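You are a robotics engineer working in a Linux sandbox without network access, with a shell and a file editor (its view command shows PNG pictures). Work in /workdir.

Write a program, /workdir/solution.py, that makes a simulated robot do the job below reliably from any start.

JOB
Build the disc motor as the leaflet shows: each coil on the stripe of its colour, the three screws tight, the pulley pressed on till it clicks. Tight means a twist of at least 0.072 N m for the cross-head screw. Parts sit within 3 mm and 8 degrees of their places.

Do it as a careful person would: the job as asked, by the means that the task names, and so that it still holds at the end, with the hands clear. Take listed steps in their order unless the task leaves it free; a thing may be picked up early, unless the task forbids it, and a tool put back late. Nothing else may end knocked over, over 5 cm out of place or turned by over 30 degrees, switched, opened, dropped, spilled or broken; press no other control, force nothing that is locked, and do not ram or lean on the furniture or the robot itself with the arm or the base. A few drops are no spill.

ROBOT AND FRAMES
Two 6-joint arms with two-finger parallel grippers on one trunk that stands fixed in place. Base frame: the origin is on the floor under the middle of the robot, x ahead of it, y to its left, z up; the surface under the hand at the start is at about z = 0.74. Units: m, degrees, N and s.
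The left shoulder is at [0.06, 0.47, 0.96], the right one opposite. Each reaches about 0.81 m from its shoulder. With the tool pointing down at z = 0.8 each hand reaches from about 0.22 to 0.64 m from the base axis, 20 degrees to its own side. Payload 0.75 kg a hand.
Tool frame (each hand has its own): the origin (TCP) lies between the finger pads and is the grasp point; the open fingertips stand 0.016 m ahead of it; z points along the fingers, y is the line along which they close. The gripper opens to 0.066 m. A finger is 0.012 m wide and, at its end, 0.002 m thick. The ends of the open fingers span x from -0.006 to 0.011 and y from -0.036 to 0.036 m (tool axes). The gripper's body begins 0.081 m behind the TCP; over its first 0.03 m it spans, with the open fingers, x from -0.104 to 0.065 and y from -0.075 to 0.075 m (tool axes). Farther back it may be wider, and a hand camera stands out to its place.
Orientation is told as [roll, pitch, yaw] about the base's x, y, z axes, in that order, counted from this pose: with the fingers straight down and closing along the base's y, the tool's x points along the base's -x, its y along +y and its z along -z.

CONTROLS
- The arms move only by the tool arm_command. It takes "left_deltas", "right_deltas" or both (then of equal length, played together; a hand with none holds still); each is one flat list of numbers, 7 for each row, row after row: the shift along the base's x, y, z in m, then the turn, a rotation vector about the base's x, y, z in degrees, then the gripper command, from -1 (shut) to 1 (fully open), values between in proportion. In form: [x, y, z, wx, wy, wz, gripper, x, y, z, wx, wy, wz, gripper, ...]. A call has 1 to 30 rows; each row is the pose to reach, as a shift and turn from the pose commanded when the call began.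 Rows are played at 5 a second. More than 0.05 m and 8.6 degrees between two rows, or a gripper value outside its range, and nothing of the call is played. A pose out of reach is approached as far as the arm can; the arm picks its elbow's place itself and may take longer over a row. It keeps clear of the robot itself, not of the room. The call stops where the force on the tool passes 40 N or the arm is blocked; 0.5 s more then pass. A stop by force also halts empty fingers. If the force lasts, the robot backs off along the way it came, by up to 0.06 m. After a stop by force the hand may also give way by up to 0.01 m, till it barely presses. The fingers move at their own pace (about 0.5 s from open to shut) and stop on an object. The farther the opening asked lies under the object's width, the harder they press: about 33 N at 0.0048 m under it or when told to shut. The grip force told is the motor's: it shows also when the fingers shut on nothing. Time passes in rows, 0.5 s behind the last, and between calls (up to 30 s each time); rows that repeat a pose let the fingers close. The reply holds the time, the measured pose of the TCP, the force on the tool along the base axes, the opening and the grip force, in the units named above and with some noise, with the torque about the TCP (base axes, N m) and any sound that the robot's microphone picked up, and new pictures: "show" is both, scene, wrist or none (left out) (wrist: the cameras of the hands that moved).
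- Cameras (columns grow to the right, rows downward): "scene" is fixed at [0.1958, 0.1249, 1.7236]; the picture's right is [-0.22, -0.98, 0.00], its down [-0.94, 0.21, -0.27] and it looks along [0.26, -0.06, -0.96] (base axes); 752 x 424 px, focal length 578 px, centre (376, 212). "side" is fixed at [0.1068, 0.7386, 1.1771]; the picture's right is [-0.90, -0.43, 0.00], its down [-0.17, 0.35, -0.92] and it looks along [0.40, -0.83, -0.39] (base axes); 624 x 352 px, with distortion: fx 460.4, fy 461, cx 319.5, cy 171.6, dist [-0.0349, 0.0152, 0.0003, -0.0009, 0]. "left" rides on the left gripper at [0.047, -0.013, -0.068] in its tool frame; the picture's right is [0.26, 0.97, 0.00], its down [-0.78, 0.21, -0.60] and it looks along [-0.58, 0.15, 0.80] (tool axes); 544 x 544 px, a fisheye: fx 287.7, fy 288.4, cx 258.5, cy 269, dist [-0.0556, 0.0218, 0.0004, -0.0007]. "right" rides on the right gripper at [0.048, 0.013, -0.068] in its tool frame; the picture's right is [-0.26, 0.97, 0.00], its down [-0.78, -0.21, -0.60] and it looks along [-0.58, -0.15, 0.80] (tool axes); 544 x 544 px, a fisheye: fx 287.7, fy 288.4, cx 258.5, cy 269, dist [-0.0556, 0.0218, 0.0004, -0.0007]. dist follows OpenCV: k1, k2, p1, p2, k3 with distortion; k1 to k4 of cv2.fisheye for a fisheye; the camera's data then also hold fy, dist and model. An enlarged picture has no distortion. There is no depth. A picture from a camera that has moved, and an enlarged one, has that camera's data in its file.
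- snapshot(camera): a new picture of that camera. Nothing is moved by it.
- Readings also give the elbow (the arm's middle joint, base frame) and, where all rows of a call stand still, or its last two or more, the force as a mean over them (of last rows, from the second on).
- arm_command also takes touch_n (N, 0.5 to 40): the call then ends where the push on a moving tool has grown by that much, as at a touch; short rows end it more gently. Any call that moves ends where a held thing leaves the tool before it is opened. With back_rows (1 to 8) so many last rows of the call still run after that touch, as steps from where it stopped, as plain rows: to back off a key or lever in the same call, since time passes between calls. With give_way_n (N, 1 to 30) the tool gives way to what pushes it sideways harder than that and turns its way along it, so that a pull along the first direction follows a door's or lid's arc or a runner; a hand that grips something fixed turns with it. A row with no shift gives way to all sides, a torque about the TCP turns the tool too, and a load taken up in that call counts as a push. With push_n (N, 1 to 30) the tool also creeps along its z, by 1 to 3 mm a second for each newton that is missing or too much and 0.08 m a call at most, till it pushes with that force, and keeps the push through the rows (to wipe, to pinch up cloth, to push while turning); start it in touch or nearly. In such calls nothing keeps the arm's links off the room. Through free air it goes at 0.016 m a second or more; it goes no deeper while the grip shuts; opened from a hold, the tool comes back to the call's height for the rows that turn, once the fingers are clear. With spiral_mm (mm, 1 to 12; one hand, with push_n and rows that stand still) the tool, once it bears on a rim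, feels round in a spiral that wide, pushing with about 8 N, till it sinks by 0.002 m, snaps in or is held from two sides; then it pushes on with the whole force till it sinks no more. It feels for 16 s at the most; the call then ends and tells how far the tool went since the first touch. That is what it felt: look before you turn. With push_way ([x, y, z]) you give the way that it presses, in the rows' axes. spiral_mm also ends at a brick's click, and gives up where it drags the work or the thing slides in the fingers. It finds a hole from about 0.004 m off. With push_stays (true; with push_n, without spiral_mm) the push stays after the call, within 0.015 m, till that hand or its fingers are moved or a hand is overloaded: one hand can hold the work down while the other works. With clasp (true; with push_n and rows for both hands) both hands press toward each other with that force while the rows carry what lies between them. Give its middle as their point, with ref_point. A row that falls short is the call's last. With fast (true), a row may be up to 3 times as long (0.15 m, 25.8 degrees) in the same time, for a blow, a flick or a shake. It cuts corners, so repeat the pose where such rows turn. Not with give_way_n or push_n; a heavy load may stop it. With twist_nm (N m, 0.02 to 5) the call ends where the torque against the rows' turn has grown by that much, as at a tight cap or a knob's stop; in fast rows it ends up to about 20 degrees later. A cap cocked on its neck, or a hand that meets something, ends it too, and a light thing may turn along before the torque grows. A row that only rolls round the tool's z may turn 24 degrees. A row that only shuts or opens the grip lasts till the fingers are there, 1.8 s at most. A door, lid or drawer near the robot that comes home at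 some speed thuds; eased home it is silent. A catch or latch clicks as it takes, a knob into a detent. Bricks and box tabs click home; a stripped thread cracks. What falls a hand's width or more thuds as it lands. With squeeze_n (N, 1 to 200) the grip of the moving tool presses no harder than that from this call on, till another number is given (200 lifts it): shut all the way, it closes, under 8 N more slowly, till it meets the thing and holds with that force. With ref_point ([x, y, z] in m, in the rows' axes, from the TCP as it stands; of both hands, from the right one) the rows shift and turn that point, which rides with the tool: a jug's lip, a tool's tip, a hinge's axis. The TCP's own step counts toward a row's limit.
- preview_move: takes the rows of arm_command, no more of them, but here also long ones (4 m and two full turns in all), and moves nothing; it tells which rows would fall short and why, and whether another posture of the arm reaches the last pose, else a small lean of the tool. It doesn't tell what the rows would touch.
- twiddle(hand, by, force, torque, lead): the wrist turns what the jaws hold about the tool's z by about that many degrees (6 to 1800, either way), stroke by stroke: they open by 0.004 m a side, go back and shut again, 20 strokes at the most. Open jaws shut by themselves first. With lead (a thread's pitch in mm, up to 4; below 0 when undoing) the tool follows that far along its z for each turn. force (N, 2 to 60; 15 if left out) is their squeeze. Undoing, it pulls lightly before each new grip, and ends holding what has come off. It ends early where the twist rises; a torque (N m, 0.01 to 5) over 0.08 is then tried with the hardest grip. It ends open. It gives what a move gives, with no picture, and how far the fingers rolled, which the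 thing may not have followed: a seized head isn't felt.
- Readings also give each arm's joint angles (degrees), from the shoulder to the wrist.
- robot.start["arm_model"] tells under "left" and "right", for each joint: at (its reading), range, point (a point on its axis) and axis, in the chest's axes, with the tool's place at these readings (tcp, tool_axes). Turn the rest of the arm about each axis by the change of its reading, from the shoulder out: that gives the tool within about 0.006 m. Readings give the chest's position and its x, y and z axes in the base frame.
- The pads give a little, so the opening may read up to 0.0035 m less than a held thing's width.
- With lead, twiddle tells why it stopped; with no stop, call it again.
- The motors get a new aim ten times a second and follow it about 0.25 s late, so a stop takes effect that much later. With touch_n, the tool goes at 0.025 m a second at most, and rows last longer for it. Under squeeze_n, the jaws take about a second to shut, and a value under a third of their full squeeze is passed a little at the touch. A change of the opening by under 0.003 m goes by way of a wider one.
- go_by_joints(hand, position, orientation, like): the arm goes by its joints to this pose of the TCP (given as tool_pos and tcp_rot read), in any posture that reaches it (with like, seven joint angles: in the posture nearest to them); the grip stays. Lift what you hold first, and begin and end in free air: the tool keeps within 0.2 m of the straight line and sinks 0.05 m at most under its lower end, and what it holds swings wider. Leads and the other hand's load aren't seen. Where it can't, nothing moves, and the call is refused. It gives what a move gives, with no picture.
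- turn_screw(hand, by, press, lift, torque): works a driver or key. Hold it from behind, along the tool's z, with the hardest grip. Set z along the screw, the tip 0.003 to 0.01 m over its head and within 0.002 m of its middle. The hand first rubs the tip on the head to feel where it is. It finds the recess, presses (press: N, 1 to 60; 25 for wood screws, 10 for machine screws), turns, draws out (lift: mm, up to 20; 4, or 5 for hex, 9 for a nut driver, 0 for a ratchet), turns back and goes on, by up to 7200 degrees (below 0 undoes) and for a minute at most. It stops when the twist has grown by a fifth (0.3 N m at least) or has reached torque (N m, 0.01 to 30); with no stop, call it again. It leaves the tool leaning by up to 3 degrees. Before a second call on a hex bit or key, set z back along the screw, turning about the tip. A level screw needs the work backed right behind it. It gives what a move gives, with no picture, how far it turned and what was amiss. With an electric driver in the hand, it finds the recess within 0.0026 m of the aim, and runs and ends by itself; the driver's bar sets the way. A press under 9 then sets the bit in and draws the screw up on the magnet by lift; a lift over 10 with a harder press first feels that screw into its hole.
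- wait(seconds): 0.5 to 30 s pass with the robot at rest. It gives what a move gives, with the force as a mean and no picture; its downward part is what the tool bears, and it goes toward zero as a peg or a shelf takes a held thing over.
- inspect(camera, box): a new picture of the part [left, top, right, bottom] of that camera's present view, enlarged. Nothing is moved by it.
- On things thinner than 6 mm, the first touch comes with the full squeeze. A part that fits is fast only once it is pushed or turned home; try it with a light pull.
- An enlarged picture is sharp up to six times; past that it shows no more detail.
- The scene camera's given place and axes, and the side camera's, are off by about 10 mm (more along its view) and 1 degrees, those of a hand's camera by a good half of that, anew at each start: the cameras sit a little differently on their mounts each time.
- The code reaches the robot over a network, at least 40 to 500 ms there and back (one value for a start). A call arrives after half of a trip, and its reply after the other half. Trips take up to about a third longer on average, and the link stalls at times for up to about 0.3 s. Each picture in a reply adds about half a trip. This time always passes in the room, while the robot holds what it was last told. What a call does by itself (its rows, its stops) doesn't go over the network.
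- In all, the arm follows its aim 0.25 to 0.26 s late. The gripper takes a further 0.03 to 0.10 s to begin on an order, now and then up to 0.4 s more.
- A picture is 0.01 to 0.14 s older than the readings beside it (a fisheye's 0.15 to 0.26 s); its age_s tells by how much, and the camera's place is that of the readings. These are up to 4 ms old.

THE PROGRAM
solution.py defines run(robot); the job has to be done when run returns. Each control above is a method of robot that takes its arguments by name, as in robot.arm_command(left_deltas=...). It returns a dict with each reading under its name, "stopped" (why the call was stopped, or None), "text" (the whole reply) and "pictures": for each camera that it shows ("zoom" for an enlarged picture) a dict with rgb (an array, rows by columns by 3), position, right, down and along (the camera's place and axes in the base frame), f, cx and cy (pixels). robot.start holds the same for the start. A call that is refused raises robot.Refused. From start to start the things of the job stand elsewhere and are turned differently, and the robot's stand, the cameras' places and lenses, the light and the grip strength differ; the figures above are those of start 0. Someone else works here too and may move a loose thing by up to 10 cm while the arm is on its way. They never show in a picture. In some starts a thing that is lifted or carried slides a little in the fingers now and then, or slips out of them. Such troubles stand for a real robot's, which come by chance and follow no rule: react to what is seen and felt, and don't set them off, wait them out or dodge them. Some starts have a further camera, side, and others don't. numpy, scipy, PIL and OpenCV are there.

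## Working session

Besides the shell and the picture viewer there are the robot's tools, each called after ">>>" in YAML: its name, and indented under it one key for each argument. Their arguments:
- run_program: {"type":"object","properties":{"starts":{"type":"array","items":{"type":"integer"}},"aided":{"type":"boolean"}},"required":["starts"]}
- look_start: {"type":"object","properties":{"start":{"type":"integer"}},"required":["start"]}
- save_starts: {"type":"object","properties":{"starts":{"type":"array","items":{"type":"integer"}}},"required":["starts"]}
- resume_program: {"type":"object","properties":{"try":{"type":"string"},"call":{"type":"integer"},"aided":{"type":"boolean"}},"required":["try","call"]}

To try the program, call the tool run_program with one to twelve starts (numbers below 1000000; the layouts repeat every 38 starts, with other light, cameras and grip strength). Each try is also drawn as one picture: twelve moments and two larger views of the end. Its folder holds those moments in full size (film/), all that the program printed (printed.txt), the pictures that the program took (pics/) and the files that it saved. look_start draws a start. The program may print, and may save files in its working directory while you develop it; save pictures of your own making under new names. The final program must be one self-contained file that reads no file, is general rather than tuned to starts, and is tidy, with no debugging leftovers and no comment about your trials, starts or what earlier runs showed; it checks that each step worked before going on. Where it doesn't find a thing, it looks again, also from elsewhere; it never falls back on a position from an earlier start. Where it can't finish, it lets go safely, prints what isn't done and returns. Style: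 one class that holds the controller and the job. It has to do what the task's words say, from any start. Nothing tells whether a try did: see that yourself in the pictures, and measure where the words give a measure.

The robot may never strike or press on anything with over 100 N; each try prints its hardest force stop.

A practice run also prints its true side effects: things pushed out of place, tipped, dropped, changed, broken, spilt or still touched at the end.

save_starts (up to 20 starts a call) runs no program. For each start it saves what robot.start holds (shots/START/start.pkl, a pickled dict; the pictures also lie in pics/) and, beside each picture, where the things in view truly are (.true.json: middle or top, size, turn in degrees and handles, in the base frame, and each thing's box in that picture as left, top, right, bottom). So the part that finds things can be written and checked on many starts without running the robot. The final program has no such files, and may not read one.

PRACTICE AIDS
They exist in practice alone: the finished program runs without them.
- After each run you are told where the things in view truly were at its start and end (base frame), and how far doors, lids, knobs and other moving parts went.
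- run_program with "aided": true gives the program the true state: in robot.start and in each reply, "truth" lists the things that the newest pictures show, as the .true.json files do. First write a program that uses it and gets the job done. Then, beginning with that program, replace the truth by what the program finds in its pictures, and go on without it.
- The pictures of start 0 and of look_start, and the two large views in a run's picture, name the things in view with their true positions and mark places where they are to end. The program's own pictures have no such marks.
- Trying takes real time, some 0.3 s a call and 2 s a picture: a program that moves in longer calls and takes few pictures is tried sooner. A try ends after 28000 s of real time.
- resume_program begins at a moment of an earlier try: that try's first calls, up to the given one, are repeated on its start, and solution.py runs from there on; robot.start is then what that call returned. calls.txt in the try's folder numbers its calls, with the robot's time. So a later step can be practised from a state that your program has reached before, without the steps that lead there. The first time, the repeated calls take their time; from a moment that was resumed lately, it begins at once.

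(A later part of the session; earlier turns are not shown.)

```bash
cd /workdir && ls && wc -l src/*.py && cat src/a_geom.py src/b_view.py
```

```text
bp.pkl
bp2.pkl
cal006.pkl
dev.py
ed.py
fz.pkl
lay.py
lib.py
mk.sh
mont.py
old
pics
runs
sh.py
shots
solution.py
src
start0
v
x1.py
x2.py
x3.py
   99 src/a_geom.py
  278 src/b_view.py
  120 src/c_arm.py
  102 src/d_kit.py
   53 src/e_room.py
   53 src/e_set.py
   61 src/f_find.py
  171 src/m_motion.py
  102 src/n_look.py
   79 src/o_take.py
   82 src/p_put.py
 1200 total
"""Builds the disc motor of the leaflet with two soft-jointed arms and the cameras on their hands.

Lengths are in mm, angles in degrees (those of joints in radians); poses are 4 x 4 matrices.
"""
import math
from itertools import product
from types import SimpleNamespace as Record

import cv2
import numpy as np
from scipy.optimize import least_squares
from scipy.spatial import ConvexHull
from scipy.spatial.transform import Rotation

# ---------------------------------------------------------------------------------------------------- geometry

X, Y, UP = np.eye(3)


def unit(v):
    v = np.asarray(v, float)
    return v / np.maximum(np.linalg.norm(v, axis=-1, keepdims=True), 1e-12)


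def span(a, b):
    """The level distance between two points."""
    return math.hypot(a[0] - b[0], a[1] - b[1])


def turn(axis, degrees):
    return cv2.Rodrigues(unit(axis) * math.radians(degrees))[0]


def pose(rot=None, at=(0, 0, 0)):
    out = np.eye(4)
    if rot is not None:
        out[:3, :3] = rot
    out[:3, 3] = at
    return out


def spun(degrees, at=(0, 0, 0)):
    return pose(turn(UP, degrees), at)


def inv(t):
    return pose(t[:3, :3].T, -t[:3, :3].T @ t[:3, 3])


def apply(t, points):
    return np.asarray(points, float) @ t[:3, :3].T + t[:3, 3]


def shifted(t, by):
    return pose(t[:3, :3], t[:3, 3] + by)


def nudge(t, d):
    """The pose shifted by d[:3] and turned about its own origin by the rotation vector d[3:] (radians)."""
    return pose(cv2.Rodrigues(np.array(d[3:], float))[0] @ t[:3, :3], t[:3, 3] + d[:3])


def offset(a, b):
    """The six numbers d for which nudge(b, d) is a."""
    return np.r_[a[:3, 3] - b[:3, 3], Rotation.from_matrix(a[:3, :3] @ b[:3, :3].T).as_rotvec()]


def angle(a, b):
    return math.degrees(math.acos(np.clip(unit(a) @ unit(b), -1, 1)))


def swing(a, b):
    """The least rotation that takes direction a to direction b."""
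    axis = np.cross(unit(a), unit(b))
    return turn(axis if np.linalg.norm(axis) > 1e-9 else np.cross(a, (0.3, 0.8, 0.5)), angle(a, b))


def heading(v):
    return math.degrees(math.atan2(v[1], v[0]))


def polar(radius, degrees, z=0.0):
    return np.array([radius * math.cos(math.radians(degrees)), radius * math.sin(math.radians(degrees)), z])


def wrap(degrees, period=360.0):
    return (degrees + period / 2) % period - period / 2


def ramp(x, lo, hi):
    return np.clip((x - lo) / (hi - lo), 0, 1)


def firmness(shift, degrees, axes=np.eye(3)):
    """Information matrix of a pose that is known to these spreads (one number, or one for each of the axes)."""
    both = np.kron(np.eye(2), axes)
    return both @ np.diag(np.r_[np.ones(3) / np.square(shift), np.ones(3) / np.square(np.radians(degrees))]) @ both.T


# ---------------------------------------------------------------------------------------------------- pictures

ANY, RED, YELLOW, BLUE, ORANGE, BRASS, DARK, WIRE, PLAIN, GREEN = range(10)


def make_view(picture, white):
    """A picture with its lens, the told place of its camera and the believed one. White is the board's colour."""
    u, _, vt = np.linalg.svd(np.c_[picture["right"], picture["down"], picture["along"]])
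    told = pose(u @ vt, np.array(picture["position"]) * 1000)
    rgb = np.array(picture["rgb"], np.float32)
    return Record(rgb=cv2.GaussianBlur(rgb, (0, 0), 0.8), told=told, at=told, white=white, screens=np.zeros((0, 3, 3)),
                  focal=np.array([picture["f"], picture.get("fy", picture["f"])], float),
                  centre=np.array([picture["cx"], picture["cy"]], float) - 0.5, size=np.array(rgb.shape[1::-1]),
                  fisheye=picture.get("model") == "fisheye", dist=np.r_[picture.get("dist", []), np.zeros(4)][:4])


def view_with(view, **changes):
    return Record(**{**vars(view), **changes})


def bend(view, r):
    k, square = view.dist, r * r
    return r * (1 + square * (k[0] + square * (k[1] + square * (k[2] + square * k[3])))) if view.fisheye else r


def project(view, points):
    c = (np.asarray(points, float) - view.at[:3, 3]) @ view.at[:3, :3]
    side = np.maximum(np.hypot(c[..., 0], c[..., 1]), 1e-9)
    r = np.arctan2(side, c[..., 2]) if view.fisheye else side / np.maximum(c[..., 2], 1e-3)
    return c[..., :2] * (bend(view, np.minimum(r, 1.8)) / side)[..., None] * view.focal + view.centre


def rays(view, pixels):
    q = (np.asarray(pixels, float) - view.centre) / view.focal
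    r = seen = np.maximum(np.linalg.norm(q, axis=-1), 1e-9)
    for _ in range(5):
        r = r * seen / bend(view, r)
    theta = r if view.fisheye else np.arctan(r)
    return np.concatenate([q * (np.sin(theta) / seen)[..., None], np.cos(theta)[..., None]], -1) @ view.at[:3, :3].T


def on_level(view, pixels, z):
    d = rays(view, pixels)
    return view.at[:3, 3] + d * ((z - view.at[2, 3]) / np.minimum(d[..., 2], -1e-3))[..., None]


def in_frame(view, pixels, margin=4):
    inside = np.all((pixels >= margin) & (pixels <= view.size - 1 - margin), axis=-1)
    if view.fisheye:
        inside &= np.linalg.norm(pixels - view.centre, axis=-1) < view.focal[0] - margin
    return inside


def sample(image, pixels):
    """The image's values at a two-dimensional array of pixels."""
    return cv2.remap(image, np.asarray(pixels, np.float32), None, cv2.INTER_LINEAR, borderMode=cv2.BORDER_REPLICATE)


def suits(rgb, paint):
    """How well colours (1 is the board's grey) suit a paint, from 0 to 1."""
    r, g, b = rgb[..., 0], rgb[..., 1], rgb[..., 2]
    top = np.maximum(np.maximum(r, g), b) + 0.05
    if paint == RED:
        return ramp((r - g) / top, 0.2, 0.42) * ramp((g - b) / top, 0.22, 0.1)
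    if paint == YELLOW:
        return ramp((g - b) / top, 0.15, 0.4) * ramp(g / (r + 0.02), 0.62, 0.72) * ramp(r / (g + 0.02), 0.8, 0.95)
    if paint == BLUE:
        return ramp((b - g) / top, 0.12, 0.3) * ramp((b - r) / top, 0.2, 0.4)
    if paint == ORANGE:
        return ramp((r - g) / top, 0.22, 0.36) * ramp((g - b) / top, 0.12, 0.22)
    if paint == BRASS:
        return ramp((g - b) / top, 0.15, 0.35)
    if paint == DARK:
        return ramp(top, 0.95, 0.65) * ramp((g - r) / top, 0.45, 0.25)
    if paint == WIRE:
        return ramp((g - b) / top, 0.05, 0.2)
    if paint == PLAIN:
        return ramp((top - np.minimum(np.minimum(r, g), b)) / top, 0.42, 0.25)
    if paint == GREEN:
        return ramp((g - r) / top, 0.3, 0.5) * ramp((b - r) / top, 0.2, 0.4) * ramp((b - g) / top, 0.25, 0.1)
    return np.ones_like(r)


# ---------------------------------------------------------------------------------------------------- shapes


def ring(radius, z, n=32, at=(0, 0), half=(99, 99)):
    """Points on a level circle, cut off by a rectangle of the given half sizes."""
    a = np.arange(n) * 2 * np.pi / n
    way = np.c_[np.cos(a), np.sin(a)]
    reach = np.minimum(radius, (np.array(half) / np.maximum(abs(way), 1e-9)).min(1))
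    return np.c_[at[:2] + reach[:, None] * way, np.full(n, float(z))]


def oblong(x0, x1, y0, y1, z):
    return np.array([[x0, y0, z], [x1, y0, z], [x1, y1, z], [x0, y1, z]], float)


def surface(faces=(), paint=ANY):
    """A shape: painted triangles, and edges with the normals and paints of the faces on their two sides."""
    faces = np.reshape(faces, (-1, 3, 3))
    faces = faces[np.linalg.norm(np.cross(faces[:, 1] - faces[:, 0], faces[:, 2] - faces[:, 0]), axis=1) > 1e-6]
    return Record(faces=faces, paint=np.full(len(faces), paint), ends=np.zeros((0, 2, 3)), normals=np.zeros((0, 2, 3)),
                  sides=np.zeros((0, 2), int), sharp=np.zeros(0, bool))


def edges(a, b, normals, sides, sharp):
    keep, out = np.linalg.norm(a - b, axis=1) > 1e-6, surface()
    out.ends, out.normals = np.stack([a, b], 1)[keep], np.stack(normals, 1)[keep]
    out.sides, out.sharp = np.tile(sides, (keep.sum(), 1)), np.broadcast_to(sharp, keep.shape)[keep]
    return out


def joined(*shapes):
    return Record(**{key: np.concatenate([getattr(s, key) for s in shapes]) for key in vars(shapes[0])})


def placed(shape, t):
    return Record(**{**vars(shape), "faces": apply(t, shape.faces), "ends": apply(t, shape.ends),
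                     "normals": shape.normals @ t[:3, :3].T})


def loft(rings, paints, quiet=()):
    """Rings run anticlockwise, from the underside round the outside to the top; quiet ones show only in outline."""
    v = np.array(rings, float)
    w = np.roll(v, -1, axis=1)
    normal = unit(np.cross(w[1:] - v[:-1], v[1:] - w[:-1]))
    paints, pieces = np.broadcast_to(paints, len(v) - 1), []
    for k, paint in enumerate(paints):
        pieces.append(surface([np.stack([v[k], w[k], w[k + 1]], 1), np.stack([v[k], w[k + 1], v[k + 1]], 1)], paint))
        before = np.roll(normal[k], 1, axis=0)
        crease = (before * normal[k]).sum(1)
        if crease.min() < 0.99999:
            pieces.append(edges(v[k], v[k + 1], (before, normal[k]), (paint, paint), crease < 0.5))
    for k in range(len(v)):
        lo, hi = max(k - 1, 0), min(k, len(v) - 2)
        pieces.append(edges(v[k], w[k], (normal[hi], normal[lo]), (paints[hi], paints[lo]), k not in quiet))
    return joined(*pieces)


def lathe(profile, paints, n=32, at=(0, 0), quiet=(0,)):
    return loft([ring(r, z, n, at) for r, z in profile], paints, quiet)


def block(x0, x1, y0, y1, z0, z1, paint=ANY):
    x, y = (x0 + x1) / 2, (y0 + y1) / 2
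    return loft([oblong(x, x, y, y, z0), oblong(x0, x1, y0, y1, z0), oblong(x0, x1, y0, y1, z1), oblong(x, x, y, y, z1)],
                paint)


def mark(v, paint, around):
    """A flat four-cornered mark on a surface that faces up."""
    up = np.tile(UP, (4, 1))
    return joined(surface([v[[0, 1, 2]], v[[0, 2, 3]]], paint), edges(v, np.roll(v, -1, 0), (up, up), (paint, around), True))


def outline(shape, eye, step):
    """Points about a step apart on the edges that an eye may see, as edge numbers and shares of their length."""
    sight = unit(eye - shape.ends.mean(1))
    facing = np.einsum("ikj,ij->ik", shape.normals, sight)
    used = np.flatnonzero((facing[:, 0] * facing[:, 1] < 0) | (shape.sharp & (facing.min(1) > 0.08)))
    length = np.linalg.norm(np.cross(shape.ends[used, 1] - shape.ends[used, 0], sight[used]), axis=1)
    run = np.r_[0, np.cumsum(length)]
    marks = np.arange(step / 2, run[-1], step)
    k = np.searchsorted(run, marks) - 1
    return used[k], (marks - run[k]) / length[k]


def cast(faces, eye, ways):
    """For each ray from the eye, the distance to the first face that it meets, and that face's number."""
    a, b, c = (faces[:, k] - eye for k in range(3))
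    normal = np.cross(b - a, c - a)
    level = (a * normal).sum(1)
    front = np.flatnonzero(level < 0)
    a, b, c, normal, level = a[front], b[front], c[front], normal[front], level[front]
    inside = np.ones((len(ways), len(front)), bool)
    for p, q in ((a, b), (b, c), (c, a)):
        inside &= ways.astype(np.float32) @ unit(np.cross(p, q)).T.astype(np.float32) <= 1e-7
    i, j = np.nonzero(inside)
    reach = level[j] / np.minimum((ways[i] * normal[j]).sum(1), -1e-12)
    order = np.argsort(-reach)
    far, hit = np.full(len(ways), np.inf), np.zeros(len(ways), int)
    far[i[order]], hit[i[order]] = reach[order], front[j[order]]
    return far, hit


def unhidden(faces, eye, points):
    far = np.linalg.norm(points - eye, axis=1)
    return cast(faces, eye, (points - eye) / far[:, None])[0] > far - 0.6


# ---------------------------------------------------------------------------------------------------- fitting


def trace(shape, at, view, search, count):
    """Points on the edges of a shape as a view should show them, each with the steps in colour found across it."""
    eye = apply(inv(at), view.at[:3, 3])
    edge, share = outline(shape, eye, 0.5)
    along = shape.ends[edge, 1] - shape.ends[edge, 0]
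    local = shape.ends[edge, 0] + share[:, None] * along
    pixels = project(view, apply(at, local))
    keep = np.flatnonzero(in_frame(view, pixels))
    keep = keep[np.linspace(0, len(keep) - 1, min(len(keep), int(1.6 * count))).astype(int)]
    keep = keep[unhidden(np.r_[shape.faces, apply(inv(at), view.screens)], eye, local[keep])]
    if len(keep) < 8:
        return None
    edge, local, pixels = edge[keep], local[keep], pixels[keep]
    along = unit(project(view, apply(at, local + 0.05 * unit(along[keep]))) - pixels)
    across = np.c_[along[:, 1], -along[:, 0]]
    steps = np.arange(-search - 4, search + 5)
    grid = pixels[:, None] + steps[None, :, None] * across[:, None]
    profile = sum(sample(view.rgb, grid + k * along[:, None]) for k in (-1.5, 0, 1.5)) / 3
    slope = (profile[:, 2:] - profile[:, :-2]) / np.sqrt((profile[:, 1:-1].mean(2, keepdims=True) + 25) / 125)
    grey = slope.mean(2)
    step = np.sqrt(grey ** 2 + 2 * ((slope - grey[..., None]) ** 2).mean(2))
    left, mid, right = step[:, 2:-4], step[:, 3:-3], step[:, 4:-2]
    peak = (mid >= left) & (mid > right)
    found = steps[4:-4] + np.where(peak, 0.5 * (left - right) / np.minimum(left - 2 * mid + right, -1e-6), 0)
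    strength = np.where(peak, mid ** 2 / (mid ** 2 + 64), 0)
    sides = np.where(np.einsum("ikj,ij->ik", shape.normals[edge], eye - local) > 0, shape.sides[edge], ANY)
    odds = np.ones_like(strength)
    for k, part in enumerate((profile[:, 7:-1], profile[:, 1:-7])):
        for paint in set(sides[:, k]) - {ANY}:
            odds[sides[:, k] == paint] *= suits(part[sides[:, k] == paint] / view.white, paint)
    return Record(view=view, edge=edge, share=share[keep], local=local, pixels=pixels, across=across, found=found,
                  search=search, strength=strength * (0.15 + 0.85 * odds))


def pulls(traced, at, spread):
    """How strongly each step in colour draws its point when the shape is at this pose, and how far off it is."""
    moved = ((project(traced.view, apply(at, traced.local)) - traced.pixels) * traced.across).sum(1)
    miss = traced.found - moved[:, None]
    return traced.strength * np.exp(-0.5 * (miss / spread) ** 2), miss


def slopes(traced, at):
    points = apply(at, traced.local)
    moved = project(traced.view, points + 0.01 * np.r_[np.zeros((1, 3)), np.eye(3)][:, None])
    d = ((moved[1:] - moved[0]) * traced.across).sum(2).T * 100
    return np.c_[d, np.cross(points - at[:3, 3], d)]


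def fit(shape, guess, views, firm, searches, count=200, prior=None):
    """The pose at which a shape's edges lie on those in the views, held by a prior. Searches tells, pass by pass,
    how many mm from the guess they are looked for."""
    at, prior = guess, guess if prior is None else prior
    for search in searches:
        traces = [trace(shape, at, view, int(np.clip(search * view.focal[0] / np.linalg.norm(at[:3, 3] - view.at[:3, 3]), 3, 60)),
                        count) for view in views]
        traces = [t for t in traces if t]
        if not traces:
            return Record(at=guess, score=0.0, count=0, info=np.zeros((6, 6)))
        rates = [slopes(t, at) for t in traces]
        for share in np.geomspace(1 / 2, 1 / 7, 6):
            info, push = np.zeros((6, 6)), np.zeros(6)
            for traced, rate in zip(traces, rates):
                spread = max(0.8, traced.search * share)
                pull, miss = pulls(traced, at, spread)
                total = pull.sum(1)
                weighted = rate.T / (total + 0.15) * min(1.0, 120 / len(total)) / spread ** 2
                info += weighted * total @ rate
                push += weighted @ (pull * miss).sum(1)
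            at = nudge(at, np.linalg.solve(info + firm, push + firm @ offset(prior, at)))
    support = np.concatenate([pulls(t, at, max(1.0, t.search / 7))[0].max(1) for t in traces])
    return Record(at=at, score=support.mean(), count=len(support), info=info)


def best_fit(shape, guesses, views, firm, searches, count=200):
    """Fits many guesses roughly, and fewer and fewer of them more finely."""
    tries = [Record(prior=guess, at=guess) for guess in guesses]
    for search in searches:
        rough = count if search == searches[-1] else count // 2
        for one in tries:
            vars(one).update(vars(fit(shape, one.at, views, firm, (search,), rough, one.prior)))
        tries = sorted(tries, key=lambda one: -one.score)[:max(2, len(tries) // 2)]
    return tries[0]
```

```bash
cd /workdir && cat src/c_arm.py src/d_kit.py src/e_room.py src/e_set.py
```

```text
# ---------------------------------------------------------------------------------------------------- arms

JOINT_AXES = np.eye(3)[[2, 1, 1, 0, 1, 0]]  # azimuth, shoulder, elbow, forearm roll, wrist pitch, wrist roll
FLANGE = np.array([[0.0, 0, 1], [0, 1, 0], [-1, 0, 0]])
FINGERS_DOWN = np.diag([-1.0, 1, -1])
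PLAY = np.radians([0.12, 1.0, 0.4, 0.2, 0.25, 0.2])  # how far friction keeps each joint behind its aim
SAG = np.radians([0, -1.3, -0.47, 0, -0.05, 0])
# Spreads of what the readings don't tell: the zero of each joint, the arm's foot and the camera's mount.
DOUBT = np.r_[np.radians([0.3, 0.6, 0.6, 2, 2, 2]), 25, 25, 8, np.radians([1.2, 1.2, 4]), 7, 7, 7, np.radians([0.7] * 3)]
TIP = np.array([3.0, 0, 16])  # the middle of the fingertips in the tool's frame
OPEN = 66.0


def make_arm(hand, start):
    model = start["arm_model"][hand]
    shoulder, elbow, wrist = (np.array(model["point"][k]) * 1000 for k in (1, 3, 5))
    links = np.linalg.norm([elbow - shoulder, wrist - elbow, np.array(model["tcp"]) * 1000 - wrist], axis=1)
    read = read_pose(start, hand)
    return Record(hand=hand, shoulder=shoulder + np.array(start["chest position"]) * 1000, links=links,
                  errors=np.zeros(len(DOUBT)), sightings=[], camera=inv(read) @ make_view(start["pictures"][hand], 1).told,
                  white=np.full(3, 110.0), read=read, aim=None, goal=None, way=np.zeros(6), sag=SAG.copy(), opening=OPEN,
                  gap=OPEN, held=None, hold=None, width=0.0)


def read_pose(reply, hand):
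    rot = Rotation.from_euler("xyz", reply[hand + "_tcp_rot"], degrees=True).as_matrix()
    return pose(rot @ FINGERS_DOWN, np.array(reply[hand + "_tool_pos"]) * 1000)


def frames(arm, q):
    """The tool's pose as it would be read, and a point and the direction of each joint's axis."""
    rot, at, points, axes = np.eye(3), arm.shoulder, [], []
    for turned, axis, link in zip(q, JOINT_AXES, (0, arm.links[0], arm.links[1], 0, 0, arm.links[2])):
        points.append(at)
        axes.append(rot @ axis)
        rot = rot @ cv2.Rodrigues(axis * turned)[0]
        at = at + rot[:, 0] * link
    return pose(rot @ FLANGE, at), np.array(points), np.array(axes)


def joints(arm, tool):
    a, b, c = arm.links
    w = tool[:3, 3] - c * tool[:3, 2] - arm.shoulder
    d = min(np.linalg.norm(w), a + b - 1e-3)
    azimuth = math.atan2(w[1], w[0])
    lift = -math.atan2(w[2], math.hypot(w[0], w[1])) - math.acos(max(-1, min(1, (a * a + d * d - b * b) / (2 * a * d))))
    elbow = math.acos(max(-1, min(1, (d * d - a * a - b * b) / (2 * a * b))))
    ca, sa, ce, se = math.cos(azimuth), math.sin(azimuth), math.cos(lift + elbow), math.sin(lift + elbow)
    m = np.array([[ca * ce, sa * ce, -se], [-sa, ca, 0], [ca * se, sa * se, ce]]) @ tool[:3, :3] @ FLANGE.T
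    return np.array([azimuth, lift, elbow, math.atan2(m[1, 0], -m[2, 0]), math.acos(max(-1, min(1, m[0, 0]))),
                     math.atan2(m[0, 1], m[0, 2])])


def footing(arm, errors):
    return nudge(pose(None, arm.shoulder), errors[6:12]) @ pose(None, -arm.shoulder)


def true_tool(arm, q, errors=None):
    """Where the tool is when the joints read q."""
    errors = arm.errors if errors is None else errors
    return footing(arm, errors) @ frames(arm, q + errors[:6])[0]


def true_camera(arm, errors=None):
    """The camera's pose in the tool's frame."""
    return nudge(arm.camera, (arm.errors if errors is None else errors)[12:])


def joints_for(arm, tool):
    """What the joints read when the tool truly is at this pose."""
    return joints(arm, inv(footing(arm, arm.errors)) @ tool) - arm.errors[:6]


def tool_of(arm):
    return true_tool(arm, joints(arm, arm.read))


def freedom(q):
    """By how many degrees the joints are inside the range in which the arm moves well."""
    _, lift, elbow, roll, pitch, spin = np.degrees(q)
    return min(-lift - 10, lift + 150, elbow - 14, 150 - elbow, 100 - abs(roll), pitch - 14, 120 - pitch, 170 - abs(spin))


def strain(q):
    """How awkward a posture is for fine work."""
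    _, lift, elbow, roll, pitch, spin = np.degrees(q)
    return ((max(0, 60 - elbow) / 17) ** 2 + (max(0, 35 - pitch) / 12) ** 2 + (roll / 45) ** 2 + (spin / 150) ** 4
            + (max(0, lift + 16) / 5) ** 2)


def tool_axes(azimuth, tilt, spin=0.0):
    """A tool that points down, leans its fingers by tilt towards the azimuth and is spun about its own axis."""
    return turn(UP, azimuth) @ turn(Y, -tilt) @ FINGERS_DOWN @ turn(UP, spin)


def calibrate(arm):
    """Finds the errors that best explain all sightings of the base and of the hand's own fingers."""
    def misses(scaled):
        errors = scaled * DOUBT
        camera = true_camera(arm, errors)
        return np.concatenate([scaled] + [
            s.weight @ offset((np.eye(4) if s.q is None else true_tool(arm, s.q, errors)) @ camera @ s.seen, s.truth)
            for s in arm.sightings])
    arm.errors = least_squares(misses, arm.errors / DOUBT, loss="soft_l1", f_scale=2.5, max_nfev=8).x * DOUBT


def register(arm, view):
    """Places a view of the hand's camera, and the fingers that hide parts of it, by the arm's present calibration."""
    view.tool = true_tool(arm, view.q)
    view.at, view.white = view.tool @ true_camera(arm) @ view.lens, arm.white
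    view.screens = apply(view.tool, finger_shape(view.gap, whole=True).faces)
    return view


def sighting(view, found, truth, slack, q=None):
    """A fitted pose as the camera saw it, weighted by the fit's own spread and a slack on top of it."""
    spread = np.linalg.inv(found.info + np.eye(6) * 1e-6) * 4 + np.linalg.inv(slack)
    return Record(q=q, seen=view.lens @ inv(view.at) @ found.at, truth=truth, weight=np.linalg.cholesky(np.linalg.inv(spread)).T)


# ---------------------------------------------------------------------------------------------------- the kit

TABLE, BOARD = 740.0, 749.0
POSTS, CORES = (0, 120, 240), (30, 90, 150, 210, 270, 330)


def finger_shape(gap, whole=False):
    """Both fingers in the tool's frame: their straight ends, or all that they may hide."""
    rings = [(-17.5, 17.3, 4.5, 21.7, -28), (-1.5, 8.5, 0.05, 1.8, 16.1), (3, 3, 1, 1, 16.1)]
    if whole:
        rings = [(-38, 30, 7, 33, -84), (-27, 33, 5, 32, -50)] + [(-20, 20, 3.5, 23.5, -28), (-2.3, 9.3, -0.4, 2.4, 16.7),
                                                                  (3, 3, 1, 1, 16.7)]
    return joined(*(loft([oblong(x0, x1, *sorted([side * (gap / 2 + y0), side * (gap / 2 + y1)]), z)
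                          for x0, x1, y0, y1, z in rings], DARK, (0,)) for side in (-1, 1)))


def base_shape(stripes=(ANY,) * 6):
    pieces = [lathe([(75, 0), (74.7, 12), (16.2, 12), (15.2, 11), (15.2, 7), (6.9, 7), (6.9, 0)], PLAIN, 64, quiet=(0, 6))]
    for way in POSTS:
        pieces.append(lathe([(7, 12), (7, 60), (4.75, 60), (4.75, 62.4), (4.15, 63), (2.7, 63), (2.7, 50)], PLAIN, 20,
                            polar(64, way), (2, 3, 6)))
    for way, paint in zip(CORES, stripes):
        core = loft([oblong(38 - h, 38 + h, -h, h, z) for h, z in ((3.7, 12), (3.7, 28), (2.5, 30.3), (0, 30.3))], ANY)
        pieces.append(placed(joined(core, mark(oblong(27, 72, -8, 8, 12.15), paint, PLAIN)), spun(way)))
    return joined(*pieces)


def coil_shape(paint):
    def flange(z, bevel=0.0):
        return ring(13.94 - bevel, z, 24, half=(13 - bevel, 11.93 - bevel))
    bore = [ring(9, z, 24, half=(4.13, 4.13)) for z in (9.28, -9.28)]
    rings = bore + [flange(-9.28, 0.4), flange(-8.88), flange(-8.1), ring(10, -8.1, 24), ring(10, 8.1, 24), flange(8.1),
                    flange(8.88), flange(9.28, 0.4)] + bore[:1]
    strip = mark(oblong(-11.83, 11.83, -5.22, 5.22, 9.43), ANY, paint)
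    return joined(loft(rings, [paint] * 5 + [WIRE] + [paint] * 3 + [ANY], (0, 2, 3, 4, 5, 6, 7, 8, 9)), strip)


def bearing_shape():
    half = [(4.96, 4), (5.44, 4.5), (7.85, 4.5), (12.4, 4.5), (14.4, 4.5), (15, 3.9)]
    paints = [ANY, ANY, DARK, ANY, ANY]
    return lathe(half[:1] + [(r, -z) for r, z in half] + half[::-1], [ANY] + paints + [ANY] + paints[::-1])


def sleeve_shape():
    half = [(5.12, 5.9), (5.75, 6.55), (8.6, 6.55), (9, 6.15)]
    return lathe(half[:1] + [(r, -z) for r, z in half] + half[::-1], BRASS, 24)


def pulley_shape():
    half = [(4, 8), (16, 8), (16, 5), (13.2, 1.2)]
    return lathe(half[:1] + [(r, -z) for r, z in half] + half[::-1], ORANGE)


def screw_shape():
    return lathe([(0, -10), (2.06, -10), (2.56, -9.5), (2.56, 5.73), (4.62, 5.73), (4.62, 9.04), (3.8, 10), (0, 10)], ANY, 20,
                 quiet=(0, 2, 3, 7))


def rotor_shape():
    shaft = lathe([(0, -31), (3.2, -31), (4.2, -30), (4.2, -22), (8, -22), (8, -4), (50, -4), (50, 0), (10.7, 0),
                   (10.7, 11.4), (4.2, 11.4), (4.2, 34.4), (3.8, 34.9), (3.8, 52), (2.8, 53), (0, 53)],
                  [ANY] * 5 + [DARK] * 3 + [ANY] * 7, 40, quiet=(0, 15))
    return joined(shaft, *(lathe([(9.1, 0), (9.1, 1), (0, 1)], ANY, 16, polar(38.1, 45 * k)) for k in range(8)))


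def plate_shape():
    hub = lathe([(10.5, 3.5), (10.5, 0), (22, 0), (22, 9.8), (16.2, 9.8), (15.2, 8.8), (15.2, 3.5), (10.5, 3.5)], PLAIN)
    arm = joined(block(20, 57.2, -7.9, 7.9, 0.01, 5.5, PLAIN),
                 lathe([(2.96, 5.51), (2.96, 0), (10.5, 0), (10.5, 5.51), (2.96, 5.51)], PLAIN, 24, (64, 0)))
    return joined(hub, *(placed(arm, spun(way)) for way in POSTS))


BOARD_EDGES = (-170, 110, -285, 285)  # in the frame of the base


def board_shape():
    x0, x1, y0, y1 = BOARD_EDGES
    return loft([oblong(x0, x1, y0, y1, TABLE - BOARD), oblong(x0, x1, y0, y1, 0), oblong(0, 0, 0, 0, 0)], [ANY, PLAIN])


def fixtures_shape():
    """What stands on the board: the base's nest, and the pegs and holders of the parts and of the screwdriver."""
    pegs = [(*polar(82.6, way)[:2], 6.5, 10.7) for way in (60, -60, 150, -150)]
    pegs += [(-87.1, y, 4.5, 10.6) for y in (-16.6, 16.6)] + [(-130, 50, 3.8, 7.6), (-130, -10, 2.8, 7.6)]
    pegs += [(-125, y, 8, 8) for y in (-83, -115, -147)] + [(x, y, 3.6, 9.5) for x in (10, 65) for y in (136, 187.5, 239)]
    pegs += [(x, 115, r, z) for x in (-65, -125) for r, z in ((9, 7.5), (4, 14))] + [(25, -190, 14, 14), (25, -190, 9.5, 19)]
    pegs += [(-90, 214.5, 17, 16.5), (-115, -235, 14, 42)]
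    return joined(block(-95, -74, -11.5, 11.5, 0, 10), lathe([(12, 42), (20, 75), (20, 98), (0, 100)], ANY, 16, (-115, -238)),
                  *(lathe([(r, 0), (r, z), (0, z)], ANY, 16, (x, y)) for x, y, r, z in pegs))


def off_board(base, points):
    """How far points lie outside the board's outline; below zero, inside it."""
    x0, x1, y0, y1 = BOARD_EDGES
    p = apply(inv(base), points)
    return np.maximum(np.maximum(x0 - p[..., 0], p[..., 0] - x1), np.maximum(y0 - p[..., 1], p[..., 1] - y1))


def ground(base, points, margin=0.0):
    return np.where(off_board(base, points) < margin, BOARD, TABLE)


# ---------------------------------------------------------------------------------------------------- clearance


def hull(points):
    """A convex solid: its corners and the planes of its faces."""
    found = ConvexHull(points)
    return Record(corners=np.asarray(points, float)[found.vertices], planes=np.unique(found.equations.round(4), axis=0))


def dots(shape, step):
    """Points about a step apart on those faces of a shape that don't look down."""
    a, b, c = shape.faces.transpose(1, 0, 2)
    normal = np.cross(b - a, c - a)
    area = np.linalg.norm(normal, axis=1) / 2 * (unit(normal)[:, 2] > -0.9)
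    chance = np.random.default_rng(0)
    k = chance.choice(len(area), int(6 * area.sum() / step ** 2), p=area / area.sum())
    u, v = np.sort(chance.random((2, len(k), 1)), axis=0)
    points = np.r_[a, a[k] * u + b[k] * (v - u) + c[k] * (1 - v)]
    return points[np.unique(np.round(points / step), axis=0, return_index=True)[1]]


def box(x0, x1, y0, y1, z0, z1):
    return np.r_[oblong(x0, x1, y0, y1, z0), oblong(x0, x1, y0, y1, z1)]


FINGER_END = hull(np.r_[oblong(-1.5, 8.5, 0, 1.8, 16.1), oblong(-17.5, 17.3, 4.5, 21.7, -28)])
FINGER_ROOT = hull(np.r_[oblong(-17.5, 17.3, 4.5, 21.7, -28), oblong(-26, 31, 6, 31, -48), oblong(-38, 30, 8, 32, -84)])
BODY = [hull(box(*sizes)) for sizes in ((-36, 36, -76, 76, -200, -81), (30, 68, -32, 32, -105, -56),
                                        (-106, -30, -36, 36, -160, -92))]


def distance(solid, points):
    """About how far the nearest of the points is from a convex solid; below zero, inside it."""
    return (points @ solid.planes[:, :3].T + solid.planes[:, 3]).max(1).min(initial=99.0)


def clearance(base, obstacles, tool, gap, load=None):
    """How near the fingertips, and how near the rest of the hand or its load, come to the obstacles or the ground."""
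    near = apply(inv(tool), obstacles[np.abs(obstacles - tool[:3, 3]).max(1) < 200])
    folded = np.c_[near[:, 0], np.abs(near[:, 1]) - gap / 2, near[:, 2]]

    def above(corners):
        points = apply(tool, corners)
        return (points[:, 2] - ground(base, points, 1.0)).min()

    def finger(solid):
        corners = solid.corners + (0, gap / 2, 0)
        return min(distance(solid, folded), above(np.r_[corners, corners * (1, -1, 1)]))

    rest = [finger(FINGER_ROOT)] + [min(distance(s, near), above(s.corners)) for s in BODY + ([load] if load else [])]
    return finger(FINGER_END), min(rest)


# ---------------------------------------------------------------------------------------------------- the parts


def make_grip(way, point, width, depth, cost=0.0):
    """The fingers close on a point of a part, along its y turned by way, and their tips reach that deep past it."""
    return Record(at=pose(turn(UP, way) @ FINGERS_DOWN, point), width=width, depth=depth, cost=cost)


def holding(grip, pitch):
    """The tool's pose in the part's frame, when it is pitched about the line along which the fingers close."""
    return grip.at @ pose(turn(Y, pitch)) @ pose(None, UP * grip.depth - TIP)


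def make_kind(name, shape, paint, period, grips, pitches, flips=False):
    """A kind of part. It fits its place again after a turn by period (0: by any angle) and, if it flips, upside down."""
    corners = shape.faces.reshape(-1, 3)
    return Record(name=name, shape=shape, paint=paint, period=period, grips=grips, pitches=pitches, flips=flips,
                  dots=dots(shape, 2.5), hull=hull(np.unique(corners.round(2), axis=0)), foot=corners[:, 2].min(),
                  top=corners[:, 2].max(), radius=np.linalg.norm(corners, axis=1).max())


def coil_kind(name, paint):
    grips = [make_grip(way, (0, 0, 8.6), width, 8, cost)
             for way, width, cost in ((0, 23.8, 0), (90, 26, 0.3), (50, 27.9, 1), (130, 27.9, 1))]
    return make_kind(name, coil_shape(paint), paint, 180, grips, 60)


COILS = {RED: coil_kind("red coil", RED), YELLOW: coil_kind("yellow coil", YELLOW), BLUE: coil_kind("blue coil", BLUE)}
BEARING = make_kind("bearing", bearing_shape(), ANY, 0, [make_grip(0, (0, 0, 2.5), 30, 2.5)], 45, flips=True)
SLEEVE = make_kind("sleeve", sleeve_shape(), BRASS, 0, [make_grip(0, (0, 0, 1.5), 18, 3.5)], 60, flips=True)
PULLEY = make_kind("pulley", pulley_shape(), ORANGE, 0, [make_grip(0, (0, 0, 6.5), 32, 7)], 60, flips=True)
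SCREW = make_kind("screw", screw_shape(), ANY, 0, [make_grip(0, (0, 0, 7.6), 9.2, 3)], 60)
ROTOR = make_kind("rotor", rotor_shape(), DARK, 0, [make_grip(0, (0, 0, 44), 7.6, 6)], 55)
PLATE = make_kind("plate", plate_shape(), ANY, 120, [make_grip(way, (38, 0, 2.7), 15.8, 4) for way in (0, 180)], 45)


def turns(kind):
    return range(0, 360, kind.period or 15)


def lined_up(kind, seat, at):
    """Of the poses in which a part fits a seat, the one that is turned least from its present pose."""
    local = inv(seat) @ at
    yaw = heading(swing(local[:3, 2], UP) @ local[:3, 0])
    return seat @ spun(yaw - wrap(yaw, kind.period) if kind.period else yaw)


def resting(base, kind, rot, point):
    """The pose, with these axes and over this point, in which a part touches the board or the table."""
    corners = kind.hull.corners @ rot.T + (point[0], point[1], 0)
    return pose(rot, (point[0], point[1], (ground(base, corners) - corners[:, 2]).max()))
```

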